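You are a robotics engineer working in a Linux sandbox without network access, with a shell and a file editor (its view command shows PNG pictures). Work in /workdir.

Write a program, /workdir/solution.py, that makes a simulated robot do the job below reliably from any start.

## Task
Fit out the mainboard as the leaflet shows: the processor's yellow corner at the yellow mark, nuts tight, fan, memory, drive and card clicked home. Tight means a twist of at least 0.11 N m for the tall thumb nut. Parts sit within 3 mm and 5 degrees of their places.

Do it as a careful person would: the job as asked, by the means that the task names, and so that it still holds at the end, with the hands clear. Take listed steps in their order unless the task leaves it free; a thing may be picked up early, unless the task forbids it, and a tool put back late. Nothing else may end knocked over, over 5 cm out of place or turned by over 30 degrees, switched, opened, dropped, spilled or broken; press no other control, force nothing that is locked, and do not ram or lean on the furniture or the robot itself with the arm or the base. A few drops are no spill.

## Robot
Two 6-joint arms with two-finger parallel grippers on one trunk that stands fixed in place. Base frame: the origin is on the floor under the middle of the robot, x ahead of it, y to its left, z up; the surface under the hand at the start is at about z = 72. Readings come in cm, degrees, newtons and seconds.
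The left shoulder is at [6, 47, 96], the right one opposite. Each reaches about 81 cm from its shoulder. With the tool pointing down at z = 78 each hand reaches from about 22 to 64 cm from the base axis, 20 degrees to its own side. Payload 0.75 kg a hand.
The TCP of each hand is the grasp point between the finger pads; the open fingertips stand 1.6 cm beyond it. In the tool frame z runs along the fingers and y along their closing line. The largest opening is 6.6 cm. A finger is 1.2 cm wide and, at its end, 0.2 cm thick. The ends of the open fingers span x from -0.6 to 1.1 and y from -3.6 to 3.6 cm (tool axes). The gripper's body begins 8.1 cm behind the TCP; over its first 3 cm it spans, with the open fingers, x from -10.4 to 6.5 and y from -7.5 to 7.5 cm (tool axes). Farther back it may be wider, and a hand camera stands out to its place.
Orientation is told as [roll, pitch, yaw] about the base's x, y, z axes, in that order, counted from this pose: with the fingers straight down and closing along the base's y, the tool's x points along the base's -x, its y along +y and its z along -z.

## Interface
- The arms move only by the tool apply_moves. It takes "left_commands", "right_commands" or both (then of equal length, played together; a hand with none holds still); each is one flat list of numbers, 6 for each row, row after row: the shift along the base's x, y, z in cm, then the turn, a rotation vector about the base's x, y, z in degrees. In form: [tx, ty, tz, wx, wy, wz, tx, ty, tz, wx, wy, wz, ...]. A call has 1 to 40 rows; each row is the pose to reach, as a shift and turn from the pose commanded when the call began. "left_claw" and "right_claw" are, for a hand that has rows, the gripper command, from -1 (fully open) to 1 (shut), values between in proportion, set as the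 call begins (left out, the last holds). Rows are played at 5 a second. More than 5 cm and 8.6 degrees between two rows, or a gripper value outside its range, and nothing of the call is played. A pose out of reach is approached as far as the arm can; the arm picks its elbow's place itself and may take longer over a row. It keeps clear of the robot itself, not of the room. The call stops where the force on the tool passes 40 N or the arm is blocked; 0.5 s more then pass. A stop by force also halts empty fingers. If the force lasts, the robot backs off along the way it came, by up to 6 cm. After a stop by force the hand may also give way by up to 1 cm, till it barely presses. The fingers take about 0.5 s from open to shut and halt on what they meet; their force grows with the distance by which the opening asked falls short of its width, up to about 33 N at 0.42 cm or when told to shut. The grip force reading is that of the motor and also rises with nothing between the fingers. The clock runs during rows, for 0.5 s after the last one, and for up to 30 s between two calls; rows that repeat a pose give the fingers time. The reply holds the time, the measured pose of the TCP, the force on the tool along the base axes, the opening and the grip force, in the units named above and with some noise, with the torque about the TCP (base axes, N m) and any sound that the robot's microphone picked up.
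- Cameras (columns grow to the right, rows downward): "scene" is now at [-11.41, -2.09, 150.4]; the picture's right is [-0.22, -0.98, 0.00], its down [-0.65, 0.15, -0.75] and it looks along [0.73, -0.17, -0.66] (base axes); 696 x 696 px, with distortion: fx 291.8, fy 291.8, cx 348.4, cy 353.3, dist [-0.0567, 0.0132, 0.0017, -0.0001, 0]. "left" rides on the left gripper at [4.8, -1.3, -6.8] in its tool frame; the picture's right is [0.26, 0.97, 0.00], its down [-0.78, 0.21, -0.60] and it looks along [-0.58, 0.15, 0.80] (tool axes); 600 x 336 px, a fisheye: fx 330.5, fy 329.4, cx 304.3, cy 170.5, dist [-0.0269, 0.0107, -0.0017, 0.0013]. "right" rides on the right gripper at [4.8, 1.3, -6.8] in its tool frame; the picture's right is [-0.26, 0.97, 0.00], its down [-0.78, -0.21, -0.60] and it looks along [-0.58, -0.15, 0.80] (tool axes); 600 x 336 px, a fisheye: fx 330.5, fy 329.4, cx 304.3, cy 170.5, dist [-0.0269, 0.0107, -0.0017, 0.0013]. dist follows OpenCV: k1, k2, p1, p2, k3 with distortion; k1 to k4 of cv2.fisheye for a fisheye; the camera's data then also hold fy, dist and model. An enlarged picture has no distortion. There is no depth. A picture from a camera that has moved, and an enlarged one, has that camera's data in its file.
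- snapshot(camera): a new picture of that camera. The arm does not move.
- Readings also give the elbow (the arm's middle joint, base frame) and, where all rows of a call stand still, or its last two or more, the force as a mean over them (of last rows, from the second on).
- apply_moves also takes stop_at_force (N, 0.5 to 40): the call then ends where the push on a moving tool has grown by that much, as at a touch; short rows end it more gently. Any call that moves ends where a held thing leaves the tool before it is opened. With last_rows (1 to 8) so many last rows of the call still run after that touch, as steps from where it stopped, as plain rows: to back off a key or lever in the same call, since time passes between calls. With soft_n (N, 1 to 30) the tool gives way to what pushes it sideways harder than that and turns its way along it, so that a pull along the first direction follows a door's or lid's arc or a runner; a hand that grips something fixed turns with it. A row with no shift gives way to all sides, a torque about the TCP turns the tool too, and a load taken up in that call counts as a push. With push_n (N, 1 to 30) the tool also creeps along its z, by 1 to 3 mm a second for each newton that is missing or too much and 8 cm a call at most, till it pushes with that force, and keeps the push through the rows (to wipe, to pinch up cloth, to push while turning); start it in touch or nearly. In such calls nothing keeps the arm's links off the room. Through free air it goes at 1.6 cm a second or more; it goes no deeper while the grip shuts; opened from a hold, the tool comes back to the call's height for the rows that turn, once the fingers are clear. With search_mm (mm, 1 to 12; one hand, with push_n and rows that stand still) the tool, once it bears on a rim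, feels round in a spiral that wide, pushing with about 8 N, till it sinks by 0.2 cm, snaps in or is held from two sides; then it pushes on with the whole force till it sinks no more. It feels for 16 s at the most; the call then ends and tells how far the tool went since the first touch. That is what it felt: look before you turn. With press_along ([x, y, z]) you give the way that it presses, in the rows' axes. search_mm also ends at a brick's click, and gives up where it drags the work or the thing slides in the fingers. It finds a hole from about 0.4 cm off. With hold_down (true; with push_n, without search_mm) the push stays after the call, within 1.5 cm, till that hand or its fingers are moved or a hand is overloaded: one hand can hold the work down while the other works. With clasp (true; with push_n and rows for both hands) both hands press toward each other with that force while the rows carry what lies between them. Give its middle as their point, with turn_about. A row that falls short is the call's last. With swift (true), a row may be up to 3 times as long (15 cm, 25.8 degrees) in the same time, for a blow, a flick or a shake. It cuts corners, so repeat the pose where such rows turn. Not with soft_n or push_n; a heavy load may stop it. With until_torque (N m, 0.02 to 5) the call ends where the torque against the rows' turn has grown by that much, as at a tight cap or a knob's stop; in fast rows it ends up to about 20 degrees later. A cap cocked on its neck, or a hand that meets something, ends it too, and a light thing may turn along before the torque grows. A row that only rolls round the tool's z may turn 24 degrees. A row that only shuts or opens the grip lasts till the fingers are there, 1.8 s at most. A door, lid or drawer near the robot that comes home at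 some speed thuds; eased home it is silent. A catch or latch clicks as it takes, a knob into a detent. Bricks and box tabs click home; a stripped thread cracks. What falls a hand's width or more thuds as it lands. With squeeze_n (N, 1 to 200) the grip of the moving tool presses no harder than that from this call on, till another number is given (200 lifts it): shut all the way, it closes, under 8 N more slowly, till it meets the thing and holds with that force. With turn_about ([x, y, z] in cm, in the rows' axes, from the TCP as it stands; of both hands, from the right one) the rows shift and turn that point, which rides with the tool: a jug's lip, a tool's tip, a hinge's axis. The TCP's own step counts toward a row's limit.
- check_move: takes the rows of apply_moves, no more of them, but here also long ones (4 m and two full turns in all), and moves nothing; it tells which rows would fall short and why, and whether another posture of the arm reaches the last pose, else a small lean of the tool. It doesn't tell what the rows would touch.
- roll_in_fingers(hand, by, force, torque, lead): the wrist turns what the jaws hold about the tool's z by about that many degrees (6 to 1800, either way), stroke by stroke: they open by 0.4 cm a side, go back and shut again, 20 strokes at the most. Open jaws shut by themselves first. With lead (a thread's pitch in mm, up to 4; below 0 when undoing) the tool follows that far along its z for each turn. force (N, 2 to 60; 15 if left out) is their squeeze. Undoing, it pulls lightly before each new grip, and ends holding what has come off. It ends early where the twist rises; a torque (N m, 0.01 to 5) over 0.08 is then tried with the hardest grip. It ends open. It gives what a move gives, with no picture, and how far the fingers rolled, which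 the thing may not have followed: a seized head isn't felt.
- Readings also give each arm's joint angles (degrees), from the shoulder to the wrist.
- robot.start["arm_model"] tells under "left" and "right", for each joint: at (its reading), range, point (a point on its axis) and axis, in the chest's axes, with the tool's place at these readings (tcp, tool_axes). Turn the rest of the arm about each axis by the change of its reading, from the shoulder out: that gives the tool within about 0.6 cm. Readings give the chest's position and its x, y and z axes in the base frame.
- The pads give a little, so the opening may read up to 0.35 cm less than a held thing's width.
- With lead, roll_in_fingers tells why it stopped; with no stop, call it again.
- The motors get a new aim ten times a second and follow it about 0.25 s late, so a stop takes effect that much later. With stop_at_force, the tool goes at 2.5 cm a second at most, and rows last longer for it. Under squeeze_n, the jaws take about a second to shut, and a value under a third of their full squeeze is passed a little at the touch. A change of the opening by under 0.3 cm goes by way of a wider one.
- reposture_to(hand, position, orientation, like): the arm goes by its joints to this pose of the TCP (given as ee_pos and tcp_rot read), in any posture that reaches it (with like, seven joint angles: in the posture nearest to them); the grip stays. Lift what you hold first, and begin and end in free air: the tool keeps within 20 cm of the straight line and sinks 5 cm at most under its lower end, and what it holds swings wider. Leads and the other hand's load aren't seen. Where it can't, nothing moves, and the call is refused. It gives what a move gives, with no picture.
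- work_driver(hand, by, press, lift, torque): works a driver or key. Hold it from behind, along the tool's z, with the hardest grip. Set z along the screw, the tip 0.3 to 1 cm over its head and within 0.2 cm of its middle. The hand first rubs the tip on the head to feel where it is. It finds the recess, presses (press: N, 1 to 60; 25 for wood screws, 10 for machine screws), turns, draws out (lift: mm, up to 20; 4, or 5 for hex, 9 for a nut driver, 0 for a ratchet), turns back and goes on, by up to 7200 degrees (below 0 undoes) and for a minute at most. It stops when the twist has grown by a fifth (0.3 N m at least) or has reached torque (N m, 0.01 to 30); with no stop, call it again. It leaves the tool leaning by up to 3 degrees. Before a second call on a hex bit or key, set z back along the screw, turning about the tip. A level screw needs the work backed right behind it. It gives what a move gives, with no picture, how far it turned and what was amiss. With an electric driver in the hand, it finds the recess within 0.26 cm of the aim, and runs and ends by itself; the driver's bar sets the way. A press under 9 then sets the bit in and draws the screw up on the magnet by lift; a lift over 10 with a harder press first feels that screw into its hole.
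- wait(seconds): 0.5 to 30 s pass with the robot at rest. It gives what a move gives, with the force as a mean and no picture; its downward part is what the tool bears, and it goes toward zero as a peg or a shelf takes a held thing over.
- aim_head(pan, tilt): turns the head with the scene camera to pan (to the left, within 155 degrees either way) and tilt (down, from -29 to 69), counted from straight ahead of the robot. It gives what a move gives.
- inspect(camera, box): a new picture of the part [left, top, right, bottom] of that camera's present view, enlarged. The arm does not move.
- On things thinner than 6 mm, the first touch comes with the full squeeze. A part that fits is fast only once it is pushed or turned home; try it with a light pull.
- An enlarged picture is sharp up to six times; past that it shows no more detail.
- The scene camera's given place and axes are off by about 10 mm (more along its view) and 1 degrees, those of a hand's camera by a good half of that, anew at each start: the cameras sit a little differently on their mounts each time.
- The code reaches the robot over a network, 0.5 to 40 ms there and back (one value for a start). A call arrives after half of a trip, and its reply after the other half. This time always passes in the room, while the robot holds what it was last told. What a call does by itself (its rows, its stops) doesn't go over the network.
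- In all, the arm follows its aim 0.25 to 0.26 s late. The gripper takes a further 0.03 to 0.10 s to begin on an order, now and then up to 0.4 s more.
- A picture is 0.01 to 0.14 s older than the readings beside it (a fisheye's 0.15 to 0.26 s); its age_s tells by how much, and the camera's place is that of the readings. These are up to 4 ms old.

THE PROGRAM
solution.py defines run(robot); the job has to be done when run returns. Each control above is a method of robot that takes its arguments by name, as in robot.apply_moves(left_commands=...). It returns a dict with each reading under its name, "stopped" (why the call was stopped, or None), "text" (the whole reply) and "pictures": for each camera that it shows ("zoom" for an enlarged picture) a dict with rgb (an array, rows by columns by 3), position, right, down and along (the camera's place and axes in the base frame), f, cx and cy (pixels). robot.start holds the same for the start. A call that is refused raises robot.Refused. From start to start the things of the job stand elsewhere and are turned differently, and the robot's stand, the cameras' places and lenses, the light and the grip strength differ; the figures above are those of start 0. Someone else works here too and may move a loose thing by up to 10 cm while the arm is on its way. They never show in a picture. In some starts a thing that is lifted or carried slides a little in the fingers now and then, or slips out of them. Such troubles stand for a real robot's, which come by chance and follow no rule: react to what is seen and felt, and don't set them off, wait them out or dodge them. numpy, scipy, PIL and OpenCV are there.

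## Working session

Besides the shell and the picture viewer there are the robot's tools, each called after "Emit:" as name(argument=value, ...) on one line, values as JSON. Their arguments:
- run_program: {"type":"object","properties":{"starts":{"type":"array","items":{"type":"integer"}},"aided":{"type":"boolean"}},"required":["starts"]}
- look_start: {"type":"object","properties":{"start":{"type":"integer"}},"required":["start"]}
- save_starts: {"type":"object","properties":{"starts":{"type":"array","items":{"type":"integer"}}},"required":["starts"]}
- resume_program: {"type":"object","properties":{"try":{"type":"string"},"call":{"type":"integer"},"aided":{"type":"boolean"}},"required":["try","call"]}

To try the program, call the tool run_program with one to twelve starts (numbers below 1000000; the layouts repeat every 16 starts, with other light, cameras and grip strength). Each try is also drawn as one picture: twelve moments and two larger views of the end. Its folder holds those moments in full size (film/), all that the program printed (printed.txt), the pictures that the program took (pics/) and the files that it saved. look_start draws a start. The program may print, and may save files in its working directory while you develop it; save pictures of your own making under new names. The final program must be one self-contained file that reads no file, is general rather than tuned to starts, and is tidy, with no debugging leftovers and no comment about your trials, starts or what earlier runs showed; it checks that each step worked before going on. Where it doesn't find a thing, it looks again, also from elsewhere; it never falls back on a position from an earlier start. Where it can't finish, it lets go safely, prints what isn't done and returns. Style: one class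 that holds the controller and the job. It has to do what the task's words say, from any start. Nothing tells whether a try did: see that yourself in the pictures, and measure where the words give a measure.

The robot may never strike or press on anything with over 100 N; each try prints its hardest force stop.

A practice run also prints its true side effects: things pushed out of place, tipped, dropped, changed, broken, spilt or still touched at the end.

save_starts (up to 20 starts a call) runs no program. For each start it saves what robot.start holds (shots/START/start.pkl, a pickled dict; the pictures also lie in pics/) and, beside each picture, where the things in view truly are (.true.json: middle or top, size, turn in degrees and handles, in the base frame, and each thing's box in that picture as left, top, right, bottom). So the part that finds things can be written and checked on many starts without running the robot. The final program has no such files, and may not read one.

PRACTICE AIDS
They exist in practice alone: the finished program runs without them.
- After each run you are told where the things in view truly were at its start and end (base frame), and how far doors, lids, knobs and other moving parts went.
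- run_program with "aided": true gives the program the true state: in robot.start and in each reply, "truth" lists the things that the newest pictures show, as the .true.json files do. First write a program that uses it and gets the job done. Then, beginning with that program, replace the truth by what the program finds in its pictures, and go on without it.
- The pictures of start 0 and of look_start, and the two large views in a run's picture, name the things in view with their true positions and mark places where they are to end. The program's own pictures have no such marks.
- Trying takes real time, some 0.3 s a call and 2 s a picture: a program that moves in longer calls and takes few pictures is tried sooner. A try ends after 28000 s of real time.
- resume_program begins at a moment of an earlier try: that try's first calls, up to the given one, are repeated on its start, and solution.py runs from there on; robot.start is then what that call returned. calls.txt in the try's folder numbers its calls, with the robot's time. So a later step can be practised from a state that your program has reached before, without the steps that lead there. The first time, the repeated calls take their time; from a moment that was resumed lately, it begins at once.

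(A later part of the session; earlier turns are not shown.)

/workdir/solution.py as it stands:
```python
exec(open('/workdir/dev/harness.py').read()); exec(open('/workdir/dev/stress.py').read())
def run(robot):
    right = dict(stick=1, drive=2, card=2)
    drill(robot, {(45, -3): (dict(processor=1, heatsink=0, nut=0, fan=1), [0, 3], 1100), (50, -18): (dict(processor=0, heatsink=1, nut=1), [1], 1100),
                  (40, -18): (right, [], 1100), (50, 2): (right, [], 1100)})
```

View /tmp/m.png

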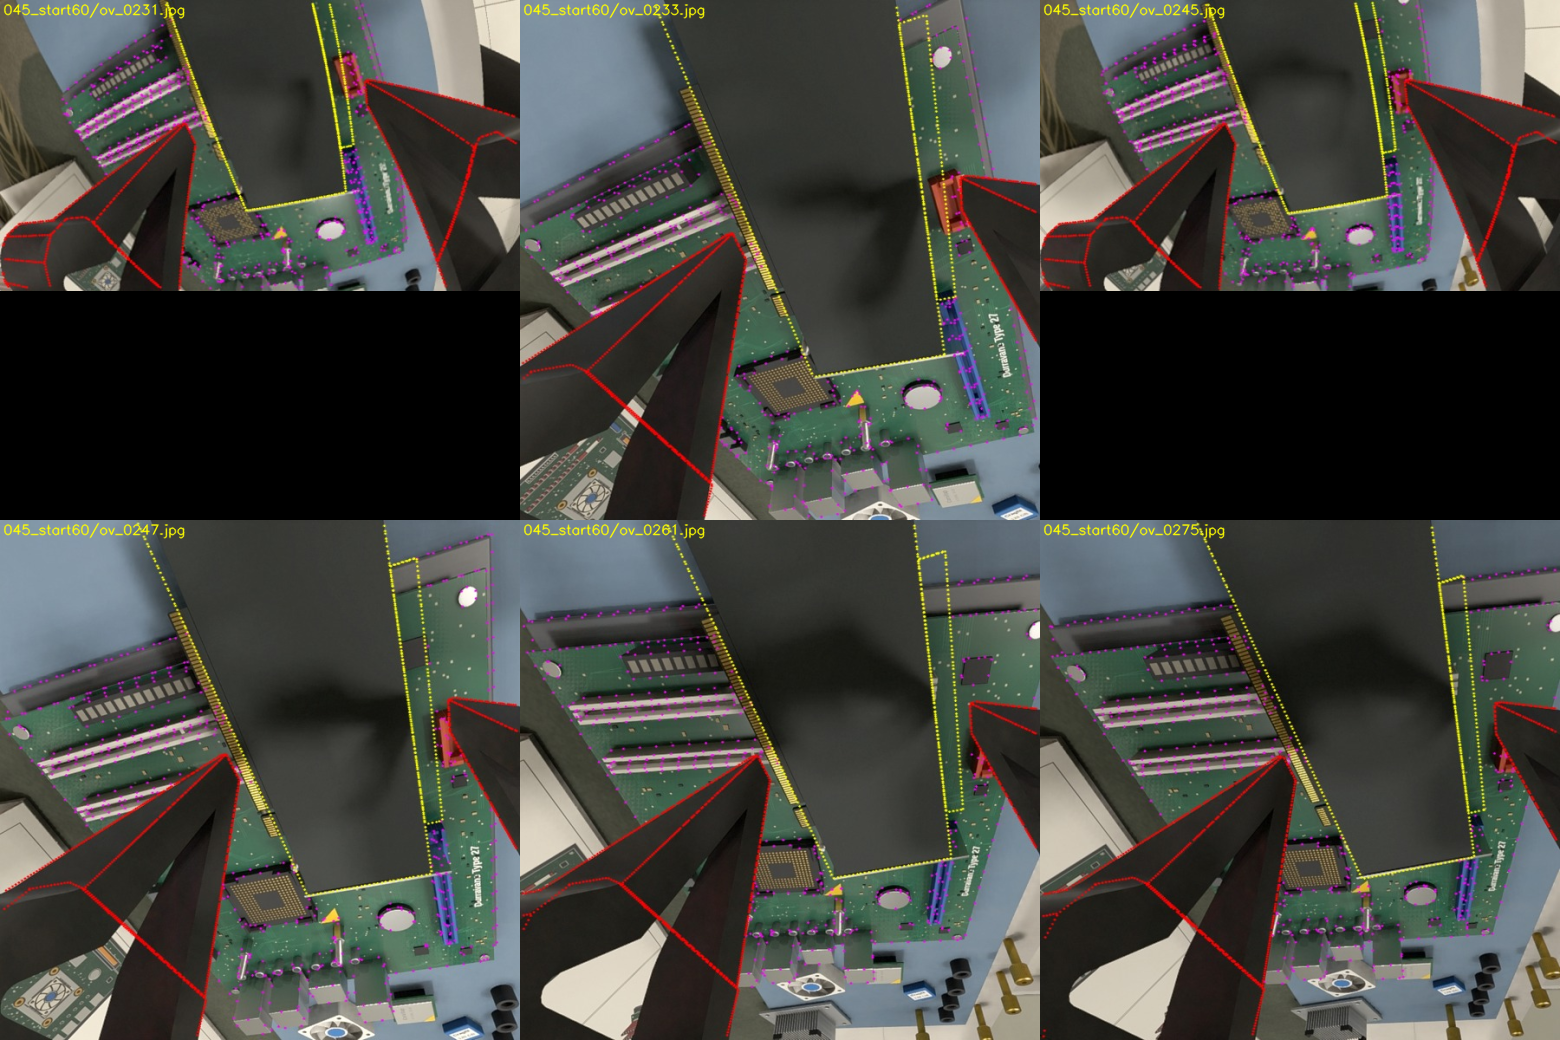

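```bash
cd /workdir; ls; wc -l src/*.py; cat tools/dev.sh tools/res.sh tools/ed.py; cat dev/harness.py
```

```text
dev
pics
runs
shots
solution.py
src
src_bak_0630
src_bak_0720
src_bak_0740
start0
tools
view
    74 src/a_geo.py
   129 src/b_solids.py
   143 src/c_models.py
   288 src/d_vision.py
    60 src/e_arm.py
    80 src/e_parts.py
   473 src/f_class.py
   577 src/g_handle.py
  1824 total
#!/bin/bash
# dev.sh 'python statements on f'
python - "$@" <<'P'
import sys
open('/workdir/solution.py','w').write(f'''exec(open('/workdir/dev/harness.py').read())
def run(robot):
    R=Proxy(robot); R.say('wall', time.strftime('%X')); f=Fitter(R); {sys.argv[1] if len(sys.argv)>1 else 'pass'}
    f.run(); R.say('wall', time.strftime('%X'))
    pickle.dump(R.log,open('log.pkl','wb'))
''')
P
#!/bin/bash
# res.sh run call [pre]
python - "$@" <<'P'
import sys
s=open('/workdir/dev/resume.py').read().replace('RUN',sys.argv[1]).replace('CALL',sys.argv[2]).replace('PRE',sys.argv[3] if len(sys.argv)>3 else 'pass')
open('/workdir/solution.py','w').write(s)
P
def sub(f,a,b,n=1):
    s=open(f).read(); assert s.count(a)>=1,(f,a); open(f,'w').write(s.replace(a,b) if n==0 else s.replace(a,b,n))
A,B,C,D,EA,EP,F,G=['/workdir/src/'+x+'.py' for x in ('a_geo','b_solids','c_models','d_vision','e_arm','e_parts','f_class','g_handle')]
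H='/workdir/dev/harness.py'
exec(open('/workdir/dev/lib.py').read())
exec(compile(''.join(open(f).read() for f in sorted(glob.glob('/workdir/src/[f-y]_*.py'))), 'fitter', 'exec'))
import traceback
class Proxy:
    def __init__(s, robot):
        s.robot, s.start, s.Refused, s.log, s.n = robot, robot.start, robot.Refused, [], 0
        s.file = open('log.txt', 'w'); s.t0 = time.time(); s.now = robot.start.get('time_s', 0)
    def say(s, *a): print(f'[{s.n} {s.now:.0f}s]', *a, file=s.file, flush=True)
    def __getattr__(s, name):
        def call(**k):
            r = getattr(s.robot, name)(**k); s.n += 1; s.now = r.get('time_s', s.now)
            s.log.append((name, k, {a: b for a, b in r.items() if a != 'pictures'}))
            if name not in ('snapshot', 'inspect'):
                odd = [l for l in r['text'].split('\n') if not l.startswith(('time_s', 'left_', 'right_', 'chest', 'head pan', 'left joints allow', 'right joints allow'))]
                odd = [l.replace('(the readings are from after the stop); the commanded pose is now the measured one', '') for l in odd if l and not l.startswith('stops so far')]
                if odd: s.say(name, odd)
            return r
        return call
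def truth_things(f, truth):
    b = np.array([t['centre'] for t in truth if t['name'] == 'test mainboard'][0]); B = pose([b[0], b[1], 72])
    return B, [(KIND[t['name']], inv(B) @ true_pose(t), t) for t in truth if t['name'] in KIND]
def _say(self, *a): self.robot.say(*a)
def _show(self, view, thing=None, T=None, prior=None):
    v = Record(**vars(view) | dict(rgb=cv2.imencode('.png', view.rgb.astype(np.uint8))[1], blurred={}, jaws=None))
    pickle.dump((v, thing and thing.kind.name, T, prior, [(t.kind.name, self.pose_of(t)) for t in self.things if t is not thing], [(self.tool(h), self.opening(h), h.held is thing) for h in self.hands if h.camera.pose is view.pose]), open(f'view_{self.robot.n:04d}.pkl', 'wb'))
    things = [(self.board, np.eye(4))] + ([(thing.form, T)] if thing is not None else []) + ([view.jaws] if view.jaws else [])
    cv2.imwrite(f'ov_{self.robot.n:04d}.jpg', overlay(view, things, self.in_the_way(view, thing)[:-1] + self.bench[1:], s=1, count=400), [1, 92])
Fitter.say, Fitter.show = _say, _show
def _nut_truth(self, thing):
    if not getattr(self.robot, 'watch', False): return ''
    x = [x for x in self.robot.snapshot(camera=self.move.hand.side)['truth'] if x['name'] == 'tall thumb nut']
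    p = place(inv(self.base), thing.pose[:3, 3]); a = min(x, key=lambda a: np.linalg.norm(np.array(a['centre']) - p), default=None)
    return a and (a['centre'], a['yaw'])
Fitter.nut_truth = _nut_truth
def checkpoint(f, name=''):
    class Pk(pickle.Pickler):
        def persistent_id(s, o):
            for k in f.kinds:
                if o is k: return ('kind', k.name)
                if o is k.form: return ('form', k.name)
    d = {k: v for k, v in f.__dict__.items() if k not in ('robot', 'bench', 'room', 'board', 'kit', 'kinds', 'bulk')}
    for v in [f.scene] + [h.camera for h in f.hands]: v.blurred = {}; v.rgb = np.zeros(v.rgb.shape, np.uint8)
    d['reply'] = {k: v for k, v in f.reply.items() if k != 'pictures'}
    import gzip
    with gzip.open(f'state_{f.robot.n}.pkl', 'wb') as o: Pk(o).dump(d)
    f.say('checkpoint', name)
def restore(R, run, call):
    import gzip
    f = Fitter.__new__(Fitter); f.kinds = parts(); K = {k.name: k for k in f.kinds}
    class Up(pickle.Unpickler):
        def persistent_load(s, p): return K[p[1]] if p[0] == 'kind' else K[p[1]].form
    f.__dict__.update(Up(gzip.open(glob.glob(f'/workdir/runs/{run}*/state_{call}.pkl')[0], 'rb')).load())
    f.robot = R; R.n = call; R.now = f.reply['time_s']
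    f.board, f.kit, f.room = shape(mainboard()), shape(kit_board()), shape(surroundings(), 50)
    f.bulk = shape([box(9.55, 11.45, (0, BOARD_TOP), GREEN)], 50)
    for t in f.things:
        for k, v in dict(caught=t.done and t.kind.clicks, turned=0, at_most=0).items(): t.__dict__.setdefault(k, v)
    if f.move and not hasattr(f.move, 'passes'): f.move.passes = []; f.move.hand = f.holder(f.move.thing) or f.move.hand
    return f
def aided_start(R):
    f = Fitter(R); B, TH = truth_things(f, R.start['truth']); f.base = inv(B)
    for x in f.things: x.pose = None
    for k, T, t in TH: next(x for x in f.things if x.kind.name == k and x.pose is None).pose = T
    return f
```

```bash
cd /workdir; cat src/g_handle.py
```

```text
    # ------------------------------------------------------------ planning

    def reach_cost(self, hand, T):
        """What it costs the arm to work at tool poses and just above them; infinite where it can't."""
        room = np.minimum(self.joints(hand, T)[1], self.joints(hand, shifted(T, 4 * Z))[1])
        return np.where((room > 3) & (T[..., 2, 2] < -0.5), (12 / room.clip(3)) ** 2, np.inf)

    def grasp_cost(self, hand, T):
        """The same for poses over the table, where the fingers should close along a level line."""
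        slope, lean = T[..., 2, 1], 1 + T[..., 2, 2]
        return self.reach_cost(hand, T) + np.where(np.abs(slope) < 0.55, 15 * slope ** 2 + lean, np.inf)

    def crowding(self, T, gap, but):
        """What it costs that the gripper is near other things at T; infinite where it would touch them."""
        clear = self.clearance(place(shifted(T, 0.4 * Z), gripper_points(gap)), but)
        return 0.25 / clear if clear > 0.15 else np.inf

    def ways(self, hand, thing, at, skew=0):
        """For each grasp of a thing at a pose: its least cost, and the thing's like pose and the skew that go with it."""
        kind = thing.kind
        choices = [(T, angle) for T in at @ kind.turns for angle in np.unique(np.linspace(-skew, skew, 5))]
        tools = np.array([T @ pose(turn=angle * Z) for T, angle in choices]) @ np.array([g.pose for g in kind.grasps])[:, None]
        costs = self.grasp_cost(hand, tools) + [abs(angle) / 3 for _, angle in choices]
        best = np.zeros(len(costs), int)
        for g, row in enumerate(costs):
            for best[g] in np.argsort(row)[:np.isfinite(row).sum()]:
                row[best[g]] += self.crowding(tools[g, best[g]], kind.grasps[g].gap, thing)
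                if np.isfinite(row[best[g]]):
                    break
        return Record(cost=costs[np.arange(len(costs)), best] + [g.cost for g in kind.grasps], choice=[choices[k] for k in best])

    def free_spots(self, thing, turn, period, support):
        """Poses on the blue board or the pedestal where a thing so turned has room, the handiest for both arms first."""
        kind, heights = thing.kind, height_map(self.standing(thing))
        spots = place(self.kit_pose, [(*PEDESTAL, 0)] + [(x, y, 0) for x in range(-13, 10) for y in range(-30, 31)])[:, :2]
        middle = height_at(heights, spots[:, None] + square(support, support))
        level = middle.max(1)
        firm = (middle.min(1) > level - 0.01) & ((np.abs(level - KIT_TOP) < 0.05) | (np.arange(len(spots)) == 0))
        shoulders = np.array([place(self.base, hand.arm.shoulder)[:2] for hand in self.hands])
        order = np.argsort(np.linalg.norm(spots[:, None] - shoulders, axis=2).max(1))
        yaws = np.array([pose(turn=yaw * Z) for yaw in np.arange(0, period, 15)])
        poses = np.array([pose((*spots[k], level[k])) for k in order if firm[k]])[:, None] @ yaws
        low, high = (pick(place(pose(turn=turn), kind.form.corners), 0) for pick in (np.min, np.max))
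        foot = np.array([(x, y, 0, 1) for x in np.linspace(-1, 1, 12) for y in np.linspace(-1, 1, 12)])
        foot[:, :2] *= (high - low)[:2] / 2 + 1
        under = height_at(heights, np.einsum('syij,fj->syfi', poses[..., :2, :], foot)).max(-1)
        poses = poses[under < poses[..., 2, 3] + 0.01][:200000 // (len(kind.turns) * len(kind.grasps))]
        return poses @ pose(-np.r_[(low + high)[:2] / 2, low[2]], turn)

    def by_way_of_the_table(self, thing, take, give, limit):
        """The best move that sets a thing down where it can be taken up in a better way, if it costs less than limit."""
        kind = thing.kind
        rests = [(0 * Z, 360 / len(kind.turns), 0.7)] * kind.stands + [(turn, 360, 2.2) for turn in kind.lying if thing.pose[2, 2] < 0.5]
        spots = np.array([spot for rest in rests for spot in self.free_spots(thing, *rest)])
        if not len(spots):
            return None
        tools = (spots[:, None] @ kind.turns)[:, :, None] @ np.array([grasp.pose for grasp in kind.grasps])
        there = np.stack([self.grasp_cost(hand, tools) for hand in self.hands], 1)
        ease = 0.7 * np.array([grasp.cost for grasp in kind.grasps])
        legs = [(there + np.array([way.cost - less for way in ways])[:, None]).reshape(len(spots), -1)
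                for ways, less in ((take, ease), (give, 0))]
        total = legs[0].min(1) + legs[1].min(1) + DETOUR
        for k in np.argsort(total)[:min(300, (total < limit).sum())]:
            picks = [np.unravel_index(leg[k].argmin(), there.shape[1:]) for leg in legs]
            if np.isfinite(sum(self.crowding(tools[k, t, g], kind.grasps[g].gap, thing) for _, t, g in picks)):
                h, t, g = picks[0]
                return Record(cost=total[k], h=h, g=g, to=spots[k] @ kind.turns[t], last=False, passes=[])

    def meeting(self, grasps):
        """Where the left and the right hand can both hold a thing with these grasps: its pose and the cost."""
        axes = np.array([grasp.pose[:3, 2] for grasp in grasps])
        down, across = unit(axes[0] + axes[1]), unit(axes[0] - axes[1])
        upright = inv(pose(grasps[0].pose[:3, 3], np.c_[np.cross(across, down), -across, -down]))
        poses = np.array([self.base @ pose((x, y, TABLE + 19), yaw * Z) @ pose(turn=-lean * Y) @ upright
                          for x in (28, 33, 38) for y in (-8, 0, 8) for yaw in (-25, 0, 25) for lean in (0, 15)])
        costs = sum(self.reach_cost(hand, poses @ grasp.pose) + self.reach_cost(hand, poses @ grasp.pose @ pose(-8 * Z))
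                    for hand, grasp in zip(self.hands, grasps)) / 2
        return poses[costs.argmin()], costs.min()

    def passing(self, h, firsts, take, seconds, give, limit):
        """How hand h best passes a thing to the other, given the grasps of both and their costs; None if not under limit."""
        jaws = {width: shape(gripper(width), 9) for width in {grasp.width for grasp in firsts + seconds}}
        total, best = np.add.outer(take, give) + DETOUR + 2, None
        for first, second in zip(*np.unravel_index(np.argsort(total, None), total.shape)):
            if not total[first, second] < limit:
                break
            pair = firsts[first], seconds[second]
            if abs(pair[0].pose[:3, 2] @ pair[1].pose[:3, 2]) < 0.35 and all(
                    apart(jaws[a.width], a.pose, place(b.pose @ pose(-back * Z), gripper_points(size))) > 0.4
                    for a, b in (pair, pair[::-1]) for size, back in ((b.width, 0), (b.gap, 0), (b.gap, 1.5))):
                meeting, cost = self.meeting(pair[::1 - 2 * h])
                if total[first, second] + cost < limit:
                    limit = total[first, second] + cost - 0.5
                    best = Record(cost=limit + 0.5, first=first, second=second, passes=[(meeting, pair[1])])
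        return best

    def from_hand_to_hand(self, kind, h, take, give, limit):
        """The best move in which hand h passes a thing to the other, if it costs less than limit."""
        way = self.passing(h, kind.grasps, take[h].cost, kind.grasps, give[1 - h].cost, limit)
        return way and Record(cost=way.cost, h=h, g=way.first, to=give[1 - h].choice[way.second][0], last=True, passes=way.passes)

    def there_and_back(self, kind, h, take, give, limit):
        """The best move in which the other hand holds a thing while hand h takes it anew, if it costs less than limit."""
        best = None
        for loan in kind.loans:
            there = self.passing(h, kind.grasps, take[h].cost, [loan], [loan.cost], limit - DETOUR)
            back = there and self.passing(1 - h, [loan], [0], kind.grasps, give[h].cost, limit - there.cost)
            if back:
                limit = there.cost + back.cost
                best = Record(cost=limit, h=h, g=there.first, to=give[h].choice[back.second][0], last=True,
                              passes=there.passes + back.passes)
        return best

    def plan(self, thing, goal):
        """The next move of a thing: straight to its goal, by way of the table, or from hand to hand."""
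        kind = thing.kind
        take = [self.ways(hand, thing, thing.pose, kind.skew) for hand in self.hands]
        give = [self.ways(hand, thing, goal) for hand in self.hands]
        cost = np.array([a.cost + b.cost for a, b in zip(take, give)]) - [grasp.cost for grasp in kind.grasps]
        h, g = np.unravel_index(cost.argmin(), cost.shape)
        move = Record(cost=cost[h, g], h=h, g=g, to=give[h].choice[g][0], last=True, passes=[])
        if move.cost > DETOUR:
            move = self.by_way_of_the_table(thing, take, give, move.cost) or move
        for way, worth in ((self.from_hand_to_hand, 3 * DETOUR), (self.there_and_back, 8 * DETOUR)):
            for h in (0, 1):
                move = move.cost > worth and way(kind, h, take, give, move.cost) or move
        move.thing, move.hand, move.grasp = thing, self.hands[move.h], kind.grasps[move.g]
        thing.pose, move.skew = take[move.h].choice[move.g]
        return move

    # ------------------------------------------------------------ taking and putting

    def sight(self, hand, thing, shift, turn, margin=None):
        """Looks at a thing and corrects its pose, which is known to about so many cm and degrees unless it was disturbed."""
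        corners = place(self.pose_of(thing), thing.kind.skin)
        view = self.look(hand, margin and (corners[:, None] + margin * np.r_[np.eye(3), -np.eye(3)]).reshape(-1, 3))
        prior, holder, tool = self.pose_of(thing), self.holder(thing), self.tool(hand)
        if holder is hand:
            covs = [spread_about(place(tool, TIP), prior, tool, [a, .05, a], [1, b, 1]) for a, b in ((shift, turn), (.6, 12))]
        else:
            covs = [spread_about(corners.mean(0), prior, np.eye(4), a, b) for a, b in ((shift, turn), (.5 + shift, 8))]
        found = judge(view, thing.form, prior, *covs, self.bench + self.in_the_way(view, thing))
        self.say('sight', thing.kind.name, view.placed, found.rival, found.count, step_to(found.pose, prior))  #DEV
        self.show(view, thing, found.pose, prior)  #DEV
        if found.support < (0.3 if holder else 0.4):
            thing.missed.append(corners.mean(0))
            raise RuntimeError(f"the {thing.kind.name} isn't where it was")
        if holder:
            thing.grip = inv(self.tool(holder)) @ found.pose
        else:
            thing.pose = found.pose
        return step_to(found.pose @ pose(thing.form.centre), prior @ pose(thing.form.centre))

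    def set_gap(self, hand, gap, squeeze=200):
        hand.gap = gap
        self.command([(hand, [hand.row])], squeeze_n=squeeze)

    def set_load(self, hand, thing):
        hand.held = thing
        hand.lag[LOAD], hand.lag_doubt[LOAD], hand.lag_doubt[:, LOAD] = 0, 0, 0
        if thing:
            hand.lag[LOAD], hand.lag_doubt[LOAD, LOAD] = thing.kind.weight, (0.5 * thing.kind.weight) ** 2

    def grips(self, hand):
        return 0.8 * hand.grasp.width - 0.15 < self.reply[hand.side + '_finger_gap'] < hand.grasp.width + 0.4

    def over(self, thing, tool, more):
        """The tool's pose, drawn back till the fingertips clear a thing by so much."""
        up = approach(tool)[:, 2]
        near = place(self.pose_of(thing), thing.kind.skin) - place(tool, TIP)
        return shifted(tool, up * ((near @ up)[np.abs(near @ approach(tool)[:, 0]) < 3].max(initial=0) + more))

    def close_on(self, hand, thing, grasp, skew=0):
        """Brings the open fingers down round a thing, looking on the way, and shuts them."""
        def target():
            return self.pose_of(thing) @ pose(turn=skew * Z) @ grasp.pose

        self.come_down(hand, self.over(thing, target(), 0.6), TIP, (.3, .3, 1))
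        self.sight(hand, thing, .15, 1, 2)
        miss = self.come_down(hand, target(), TIP, (.2, min(.2, (grasp.gap - grasp.width) / 4), min(.25, thing.form.high[:, 2].max() / 3)))
        self.say('at grasp', step_to(target(), self.tool(hand)))  #DEV
        if miss > 3:
            raise RuntimeError(f"the fingers don't get round the {thing.kind.name}")
        self.set_gap(hand, 0)
        self.say('gap', self.reply[hand.side + '_finger_gap'], self.reply[hand.side + '_grip_force'])  #DEV
        if not self.grips(hand):
            raise RuntimeError(f'the fingers missed the {thing.kind.name}')
        tip = pose(TIP)
        free = step_to(inv(self.tool(hand)) @ target() @ tip, tip) * [1, 0, 1, 0, 1, 0]
        return nudge(tip, free) @ inv(grasp.pose @ tip)

    def pick(self, move, goal):
        """Takes up a thing, unless a closer look shows it at its goal already, or calls for a new plan."""
        hand, thing = move.hand, move.thing
        hand.grasp, hand.gap = move.grasp, OPEN if move.skew else move.grasp.gap
        self.travel(hand, self.over(thing, thing.pose @ pose(turn=move.skew * Z) @ move.grasp.pose, 2.6))
        level = np.abs(thing.pose[2, :3]).max() > 0.9995
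        change = self.sight(hand, thing, .5, (1, 1, 2) if level else 4)
        if self.sits(thing, goal) and not thing.kind.clicks:
            thing.done, thing.pose = True, goal
        if thing.done or np.linalg.norm(change[:3]) > 1.5 or np.linalg.norm(change[3:]) > 6:
            return
        thing.grip = self.close_on(hand, thing, move.grasp, move.skew)
        hand.source, thing.pose = self.tool(hand) @ thing.grip, None
        self.set_load(hand, thing)
        self.slide(hand, shifted(self.tool(hand), 2.5 * Z))
        self.sight(hand, thing, .1, 1, 2)
        thing.turned = thing.at_most = 0
        if place(thing.grip @ move.grasp.pose, TIP)[2] > TIP[2] + 0.55:
            self.say('SHALLOW', place(thing.grip @ move.grasp.pose, TIP) - TIP)  #DEV
            self.put_back(hand)

    def hand_over(self, move):
        """Passes the held thing to the other hand, in free air."""
        giver, taker, thing = move.hand, self.other(move.hand), move.thing
        meeting, grasp = move.passes[0]
        taker.grasp, taker.gap = grasp, grasp.gap
        self.travel(giver, meeting @ inv(thing.grip))
        self.sight(giver, thing, .1, 1)
        self.travel(taker, self.pose_of(thing) @ grasp.pose @ pose(-8 * Z))
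        self.sight(taker, thing, .6, 3)
        self.slide(taker, self.over(thing, self.pose_of(thing) @ grasp.pose, 2.5), 8)
        self.sight(taker, thing, .25, 2)
        thing.grip, taker.source = self.close_on(taker, thing, grasp), None
        move.hand, move.passes = taker, move.passes[1:]
        self.set_load(giver, None)
        self.set_load(taker, thing)
        self.set_gap(giver, giver.grasp.gap)
        self.slide(giver, self.tool(giver) @ pose(-8 * Z), 6)
        self.park(giver)
        self.sight(taker, thing, .15, 2)

    def bear_down(self, hand, to, force):
        """Lowers the held thing toward a pose and presses it down with about that force."""
        path, count = self.straight(hand, to @ inv(hand.held.grip), 2), int(force / 5) + 1
        tip = forward(hand.arm, path[-1])[0][:3, :3] @ TIP
< truncated lines 238-312 >
...) * X))
        thing.tries += move.last
        self.line_up(hand, aim, kind.entry * move.last)
        checkpoint(self, 'lined')  #DEV
        self.bear_down(hand, aim, 1)
        if move.last and not (self.click_home(hand, move.to) if kind.clicks else self.lay_in(hand, move.to)):
            raise RuntimeError(f"the {kind.name} doesn't go home")
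        self.let_go(hand)
        if not thing.caught:
            self.sight(hand, thing, .15, 1.5 + 3 * kind.clicks, 2)
        if move.last and (thing.caught if kind.clicks else self.sits(thing, move.to)):
            thing.done, thing.pose = True, move.to

    def put_back(self, hand):
        """Returns the held thing to where it came from; one that came from the other hand, to the handiest free spot."""
        thing = hand.held
        if hand.source is None:
            spots = np.concatenate([self.free_spots(thing, turn, 360, 2.2) for turn in [0 * Z] * thing.kind.stands + [*thing.kind.lying]])
            hand.source = spots[self.reach_cost(hand, spots @ inv(thing.grip)).argmin()]
        self.travel(hand, shifted(hand.source, 2.5 * Z) @ inv(thing.grip))
        self.bear_down(hand, hand.source, 1)
        self.let_go(hand)

    # ------------------------------------------------------------ screwing

    def stance(self, thing, span):
        """How best to pinch a nut and roll by the span either way, clear of the heatsink and nearly flat on the nut."""
        rolls = np.array([pose(turn=angle * Z) for angle in np.linspace(-span, span, 3 + span // 16)])
        angles = np.array([(way, lean, roll) for lean in range(0, 39, 3) for way in range(0, 360 if lean else 1, 15)
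                           for roll in range(0, 360, 12)])
        poses, lean = np.tile(np.eye(4), (len(angles), 1, 1)), angles[:, 1]
        poses[:, :3, :3] = Rotation.from_euler('ZYZ', angles, degrees=True).as_matrix() @ DOWN
        tilt = np.arcsin(np.abs(poses[:, 2] @ rolls[:, :, 1].T).max(1)) / DEG
        poses[:, :3, 3] = thing.pose[:3, 3] + np.outer((3.2 if span > SHORT else 3.05) - tilt / 200, Z)
        costs = np.array([np.where(np.abs(self.joints(hand, poses)[0][:, 5]) + span < 172, 2 * self.reach_cost(hand, poses), np.inf)
                          + 1.5 * (hand is not self.move.hand) for hand in self.hands])
        costs += (lean / 15) ** 2 + np.where(tilt < 20, (tilt / 15) ** 2, np.inf) + 150 / span
        for h, k in zip(*np.unravel_index(np.argsort(costs, None)[:np.isfinite(costs).sum()], costs.shape)):
            sweep = [place(T, gripper_points(NUT_GAP) - PINCH) for T in poses[k] @ rolls]
            if self.clearance(np.concatenate(sweep), thing) > 0.2:
                self.say('stance', span, self.hands[h].side, angles[k], round(costs[h, k], 1), self.joints(self.hands[h], poses[k])[0].round())  #DEV
                return Record(cost=costs[h, k], hand=self.hands[h], pose=poses[k] @ pose(-PINCH), span=span, lean=lean[k])
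        return Record(cost=np.inf)

    def swivel(self, hand, centre, angle, level):
        """Rolls the last joint to an angle, while the wrist keeps the fingers round the upright through a point.

        If asked, the arm joins in slowly, and keeps the fingers at the point's height and their closing line level."""
        free, held = ([0, 2, 3, 4], 4) if level else ([3, 4], 2)
        q, path = hand.q.copy(), []
        for q[5] in np.linspace(q[5], angle, int(abs(angle - q[5]) / (10 if level else 24)) + 2):
            for _ in range(2):
                T, steps = self.tool(hand, q), jacobian(hand.arm, q)
                slopes = np.r_[(lever(T[:3, :3] @ PINCH) @ steps)[:3], [0.03 * np.cross(T[:3, 1], Z) @ steps[3:]]][:held, free]
                miss = np.r_[centre - place(T, PINCH), -0.03 * T[2, 1] / DEG][:held]
                q[free] += slopes.T @ np.linalg.solve(slopes @ slopes.T + 2e-4 * np.eye(held), miss)
            path.append(q.copy())
        moving = np.isin(np.arange(6), [*free, 5])
        rows = [np.where(moving, row, hand.row) for row in self.lead_rows(hand, path, False)[0]]
        if self.command([(hand, rows[:1] * 2 * (hand.gap > 0) + rows[hand.gap == 0:-3])], swift=True):
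            raise RuntimeError('the hand was stopped')

    def feel_centre(self, stance):
        """Takes a nut's centre to be between where it was seen and where the fingers that are shut on it have gone."""
        tool = self.tool(stance.hand)
        if not 1.25 < self.reply[stance.hand.side + '_finger_gap'] < 2.15:
            raise RuntimeError('the fingers slid off the nut')
        across = unit(tool[:3, 1] * [1, 1, 0])
        stance.centre = stance.centre + 0.6 * across * ((place(tool, PINCH) - stance.centre) @ across) + 0.2 * (stance.seen - stance.centre)

    def take_stance(self, thing, spans):
        """Brings open fingers round a nut, ready for strokes of whichever span suits best."""
        stance = min((self.stance(thing, span) for span in spans), key=lambda stance: stance.cost)
        if np.isinf(stance.cost):
            raise RuntimeError('no hand can turn the nut')
        hand = self.move.hand = stance.hand
        hand.gap, hand.grasp = NUT_GAP, Record(gap=NUT_GAP)
        stance.centre = stance.seen = place(stance.pose, PINCH)
        self.travel(hand, shifted(stance.pose, 2.5 * Z))
        self.look(hand, stance.centre + [(x, y, -3) for x, y in square(5, 5)])
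        self.come_down(hand, stance.pose, PINCH, (.2, .2, .25))
        stance.middle = hand.q[5]
        return stance

    def stroke(self, thing, stance, half):
        """Turns a nut by twice so many degrees, counts how far a free one has followed, and gives the twist at the end."""
        hand, level = stance.hand, stance.span == SHORT
        hand.gap = NUT_GAP
        self.swivel(hand, stance.centre, stance.middle - hand.arm.sense * half, level)
        astray = stance.centre - place(self.tool(hand), PINCH)
        if np.linalg.norm(astray) > 0.35:
            self.come_down(hand, shifted(self.tool(hand), astray), PINCH, (.2, .2, .25))
        self.set_gap(hand, 0)
        self.feel_centre(stance)
        before = self.tool(hand)[:2, 1] @ [1, 1j]
        thing.at_most += 2 * half
        self.swivel(hand, stance.centre, stance.middle + hand.arm.sense * half, level)
        more = np.angle(before / (self.tool(hand)[:2, 1] @ [1, 1j]) / np.exp(2j * half * DEG), deg=True)
        thing.turned, thing.at_most = thing.turned + 2 * half + more, thing.at_most + more
        self.doubt_board(0.03)
        torque = -self.read_tool(hand.side)[:3, 2] @ self.reply[hand.side + '_wrist_torque']
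        twist = (torque - ROLL_FRICTION) / np.cos(stance.lean * DEG)
        self.say('stroke', round(2 * half), round(thing.turned), 'twist', round(twist, 3), 'astray', astray, place(self.tool(hand), PINCH) - stance.centre, stance.centre - stance.seen, 'tilt', round(self.tool(hand)[2, 1] / DEG), self.reply[hand.side + '_finger_gap'], self.reply[hand.side + '_grip_force'], self.nut_truth(thing))  #DEV
        self.feel_centre(stance)
        return twist

    def run_down(self, thing):
        """Spins a nut down in long strokes, but only as far as it is sure to run free."""
        stance = self.take_stance(thing, (161, 60, 40, 28))
        for _ in range(20):
            if thing.at_most < RUNS_FREE - 50:
                self.stroke(thing, stance, min(stance.span, (RUNS_FREE - thing.at_most) / 2))

    def tighten(self, thing, twists):
        """Turns a nut on in short and level strokes, which slip harmlessly on a tight one. Tells whether it is tight.

        A leaning hand may pry, and read more twist than it gives; so it goes on till the nut must be down."""
        stance = self.take_stance(thing, [SHORT])
        for _ in range(24):
            twists.append(self.stroke(thing, stance, SHORT - 1))
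            doubt = (0.02 + 0.22 * np.sin(stance.lean * DEG)) * (thing.turned < IS_DOWN)
            if sum(twist > TIGHT + doubt for twist in twists) > 2:
                return True
            if thing.turned > IS_DOWN + 300:
                break
        return False

    def leave_nut(self, thing):
        hand = self.move.hand
        self.set_gap(hand, NUT_GAP)
        self.doubt_board(0.1)
        self.slide(hand, shifted(self.tool(hand), max(thing.pose[2, 3] + 5.2 - place(self.tool(hand), TIP)[2], 0.5) * Z))

    def check_nut(self, thing):
        """Makes sure that a nut is still on its stud, and as far down as was counted."""
        seat, hand = thing.pose, self.move.hand
        thing.done, thing.pose = False, shifted(seat, SCREW_TRAVEL * max(1 - thing.turned / RUNS_FREE, 0) * Z)
        self.travel(hand, self.vantage(hand, place(seat, 2 * Z), 14))
        self.sight(hand, thing, .25, 1, 2)
        off = (thing.pose - seat)[:3, 3]
        self.say('nut is at', off, thing.turned)  #DEV
        if np.hypot(*off[:2]) > 0.4:
            raise RuntimeError('the nut is off its stud')
        thing.done, thing.pose = True, seat
        if thing.turned > IS_DOWN and off[2] > 0.12:
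            thing.turned = thing.at_most = RUNS_FREE * (1 - (off[2] - 0.1) / SCREW_TRAVEL)

    def screw_down(self, thing):
        """Runs a nut down and tightens it."""
        if getattr(self, 'no_screw', 0): return  #DEV
        thing.pose, twists, tight = shifted(thing.pose, -SCREW_TRAVEL * Z), [], False
        for _ in range(10):
            try:
                if thing.at_most < RUNS_FREE - 50:
                    self.run_down(thing)
                else:
                    tight = self.tighten(thing, twists)
                self.leave_nut(thing)
            except Exception as mishap:
                print(f'Tightening a nut: {mishap}')
                self.say('MISHAP', mishap if isinstance(mishap, RuntimeError) else traceback.format_exc())  #DEV
                self.take_over(self.move.hand)
                self.leave_nut(thing)
                self.check_nut(thing)
            self.say('screw', round(thing.turned), round(thing.at_most), np.round(twists, 3))  #DEV
            if tight:
                return
            if thing.turned > IS_DOWN + 300:
                self.check_nut(thing)
            if thing.turned > IS_DOWN + 300:
                break
        print(f'The twist of a nut reads {max(twists, default=0):.2f} N m at the most.')

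    # ------------------------------------------------------------ the job

    def recover(self, patient):
        """Gets the hands clear after a mishap. Unless it is patient with a thing that is still held, it looks round anew."""
        for hand in self.hands:
            self.take_over(hand)
            if hand.held and not self.grips(hand):
                hand.held.near = np.r_[self.pose_of(hand.held)[:2, 3], KIT_TOP]
                self.set_load(hand, None)
            if hand.gap == 0 and not hand.held:
                self.set_gap(hand, hand.grasp.gap)
            if self.clearance(place(self.tool(hand), self.body(hand))) < 1.5:
                self.slide(hand, self.raised(hand, self.tool(hand), 2.5))
        holder = next((hand for hand in self.hands if hand.held), None)
        if holder and not patient:
            self.put_back(holder)
        if not (holder and patient):
            self.park(*self.hands)
            self.survey([self.scene_view(middle) for middle in REGIONS])

    def advance(self, kind, goal):
        """Makes the next move that brings a part of this kind to its place."""
        if not any(hand.held for hand in self.hands):
            loose = [thing for thing in self.things if thing.kind is kind and not thing.done]
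            loose = [thing for thing in loose if self.occupies(thing, goal)] or loose
            self.move = min((self.plan(thing, goal) for thing in loose), key=lambda move: move.cost)
            self.say('PLAN', kind.name, self.move.hand.side, round(self.move.cost, 1), 'pitch', self.move.grasp.pitch, self.move.grasp.shift, 'skew', self.move.skew, self.move.last, [(g.width, g.pitch, g.shift) for _, g in self.move.passes])  #DEV
            if np.isinf(self.move.cost):
                raise RuntimeError(f'no hand can get at the {kind.name}')
            self.pick(self.move, goal)
        while self.move.hand.held and self.move.passes:
            self.hand_over(self.move)
        if self.move.hand.held:
            self.put(self.move.hand, self.move)

    def install(self, kind, goal):
        """Brings a part of this kind to its place, trying again after mishaps."""
        mishaps, self.move = 0, None
        for _ in range(12):
            try:
                self.advance(kind, goal)
                if self.move.thing.done and kind.screws:
                    checkpoint(self, 'screw')  #DEV
                    self.screw_down(self.move.thing)
            except Exception as mishap:
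                mishaps += 1
                print(f'Fitting the {kind.name}: {mishap}')
                self.say('MISHAP', mishap if isinstance(mishap, RuntimeError) else traceback.format_exc()); assert mishaps < 6 and self.reply['time_s'] < getattr(self, 'cap', 1700)  #DEV
                self.recover(patient=mishaps % 3 > 0)
            if self.move and self.move.thing.done:
                return
        raise RuntimeError(f"the {kind.name} can't be fitted")

    def prepare(self):
        for hand in self.hands:
            self.take_over(hand)
        self.command([(hand, self.sweep(hand, hand.q, self.joints(hand, self.parking(hand))[0])) for hand in self.hands])
        self.survey(self.find_board())
        for hand in self.hands[::-1]:
            self.calibrate(hand)

    def fit_out(self):
        """Fills the places in the leaflet's order, and again where a part has come undone."""
        for _ in range(len(self.things) + 5):
            empty = [(kind, goal) for kind in self.kinds for goal in kind.places
                     if kind.name in getattr(self, 'only', [kind.name])  #DEV
                     if not any(thing.done and thing.kind is kind and self.occupies(thing, goal) for thing in self.things)]
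            if empty:
                checkpoint(self, empty[0][0].name)  #DEV
                self.install(*empty[0])

    def withdraw(self):
        """Sets down whatever is still held, and takes both hands away."""
        for hand in self.hands:
            try:
                if hand.held:
                    self.take_over(hand)
                    self.put_back(hand)
                self.set_gap(hand, max(hand.gap, hand.grasp.gap if hand.grasp else OPEN))
                self.park(hand)
            except Exception as mishap:
                print(f'Withdrawing the {hand.side} hand: {mishap}')

    def run(self):
        try:
            self.prepare()
            self.fit_out()
        except Exception as failure:
            print(f'Giving up: {failure}')
            self.say(traceback.format_exc())  #DEV
        self.withdraw()
        missing = [thing.kind.name for thing in self.things if not thing.done]
        print('Not fitted: ' + ', '.join(missing) if missing else 'All parts are fitted.')
```

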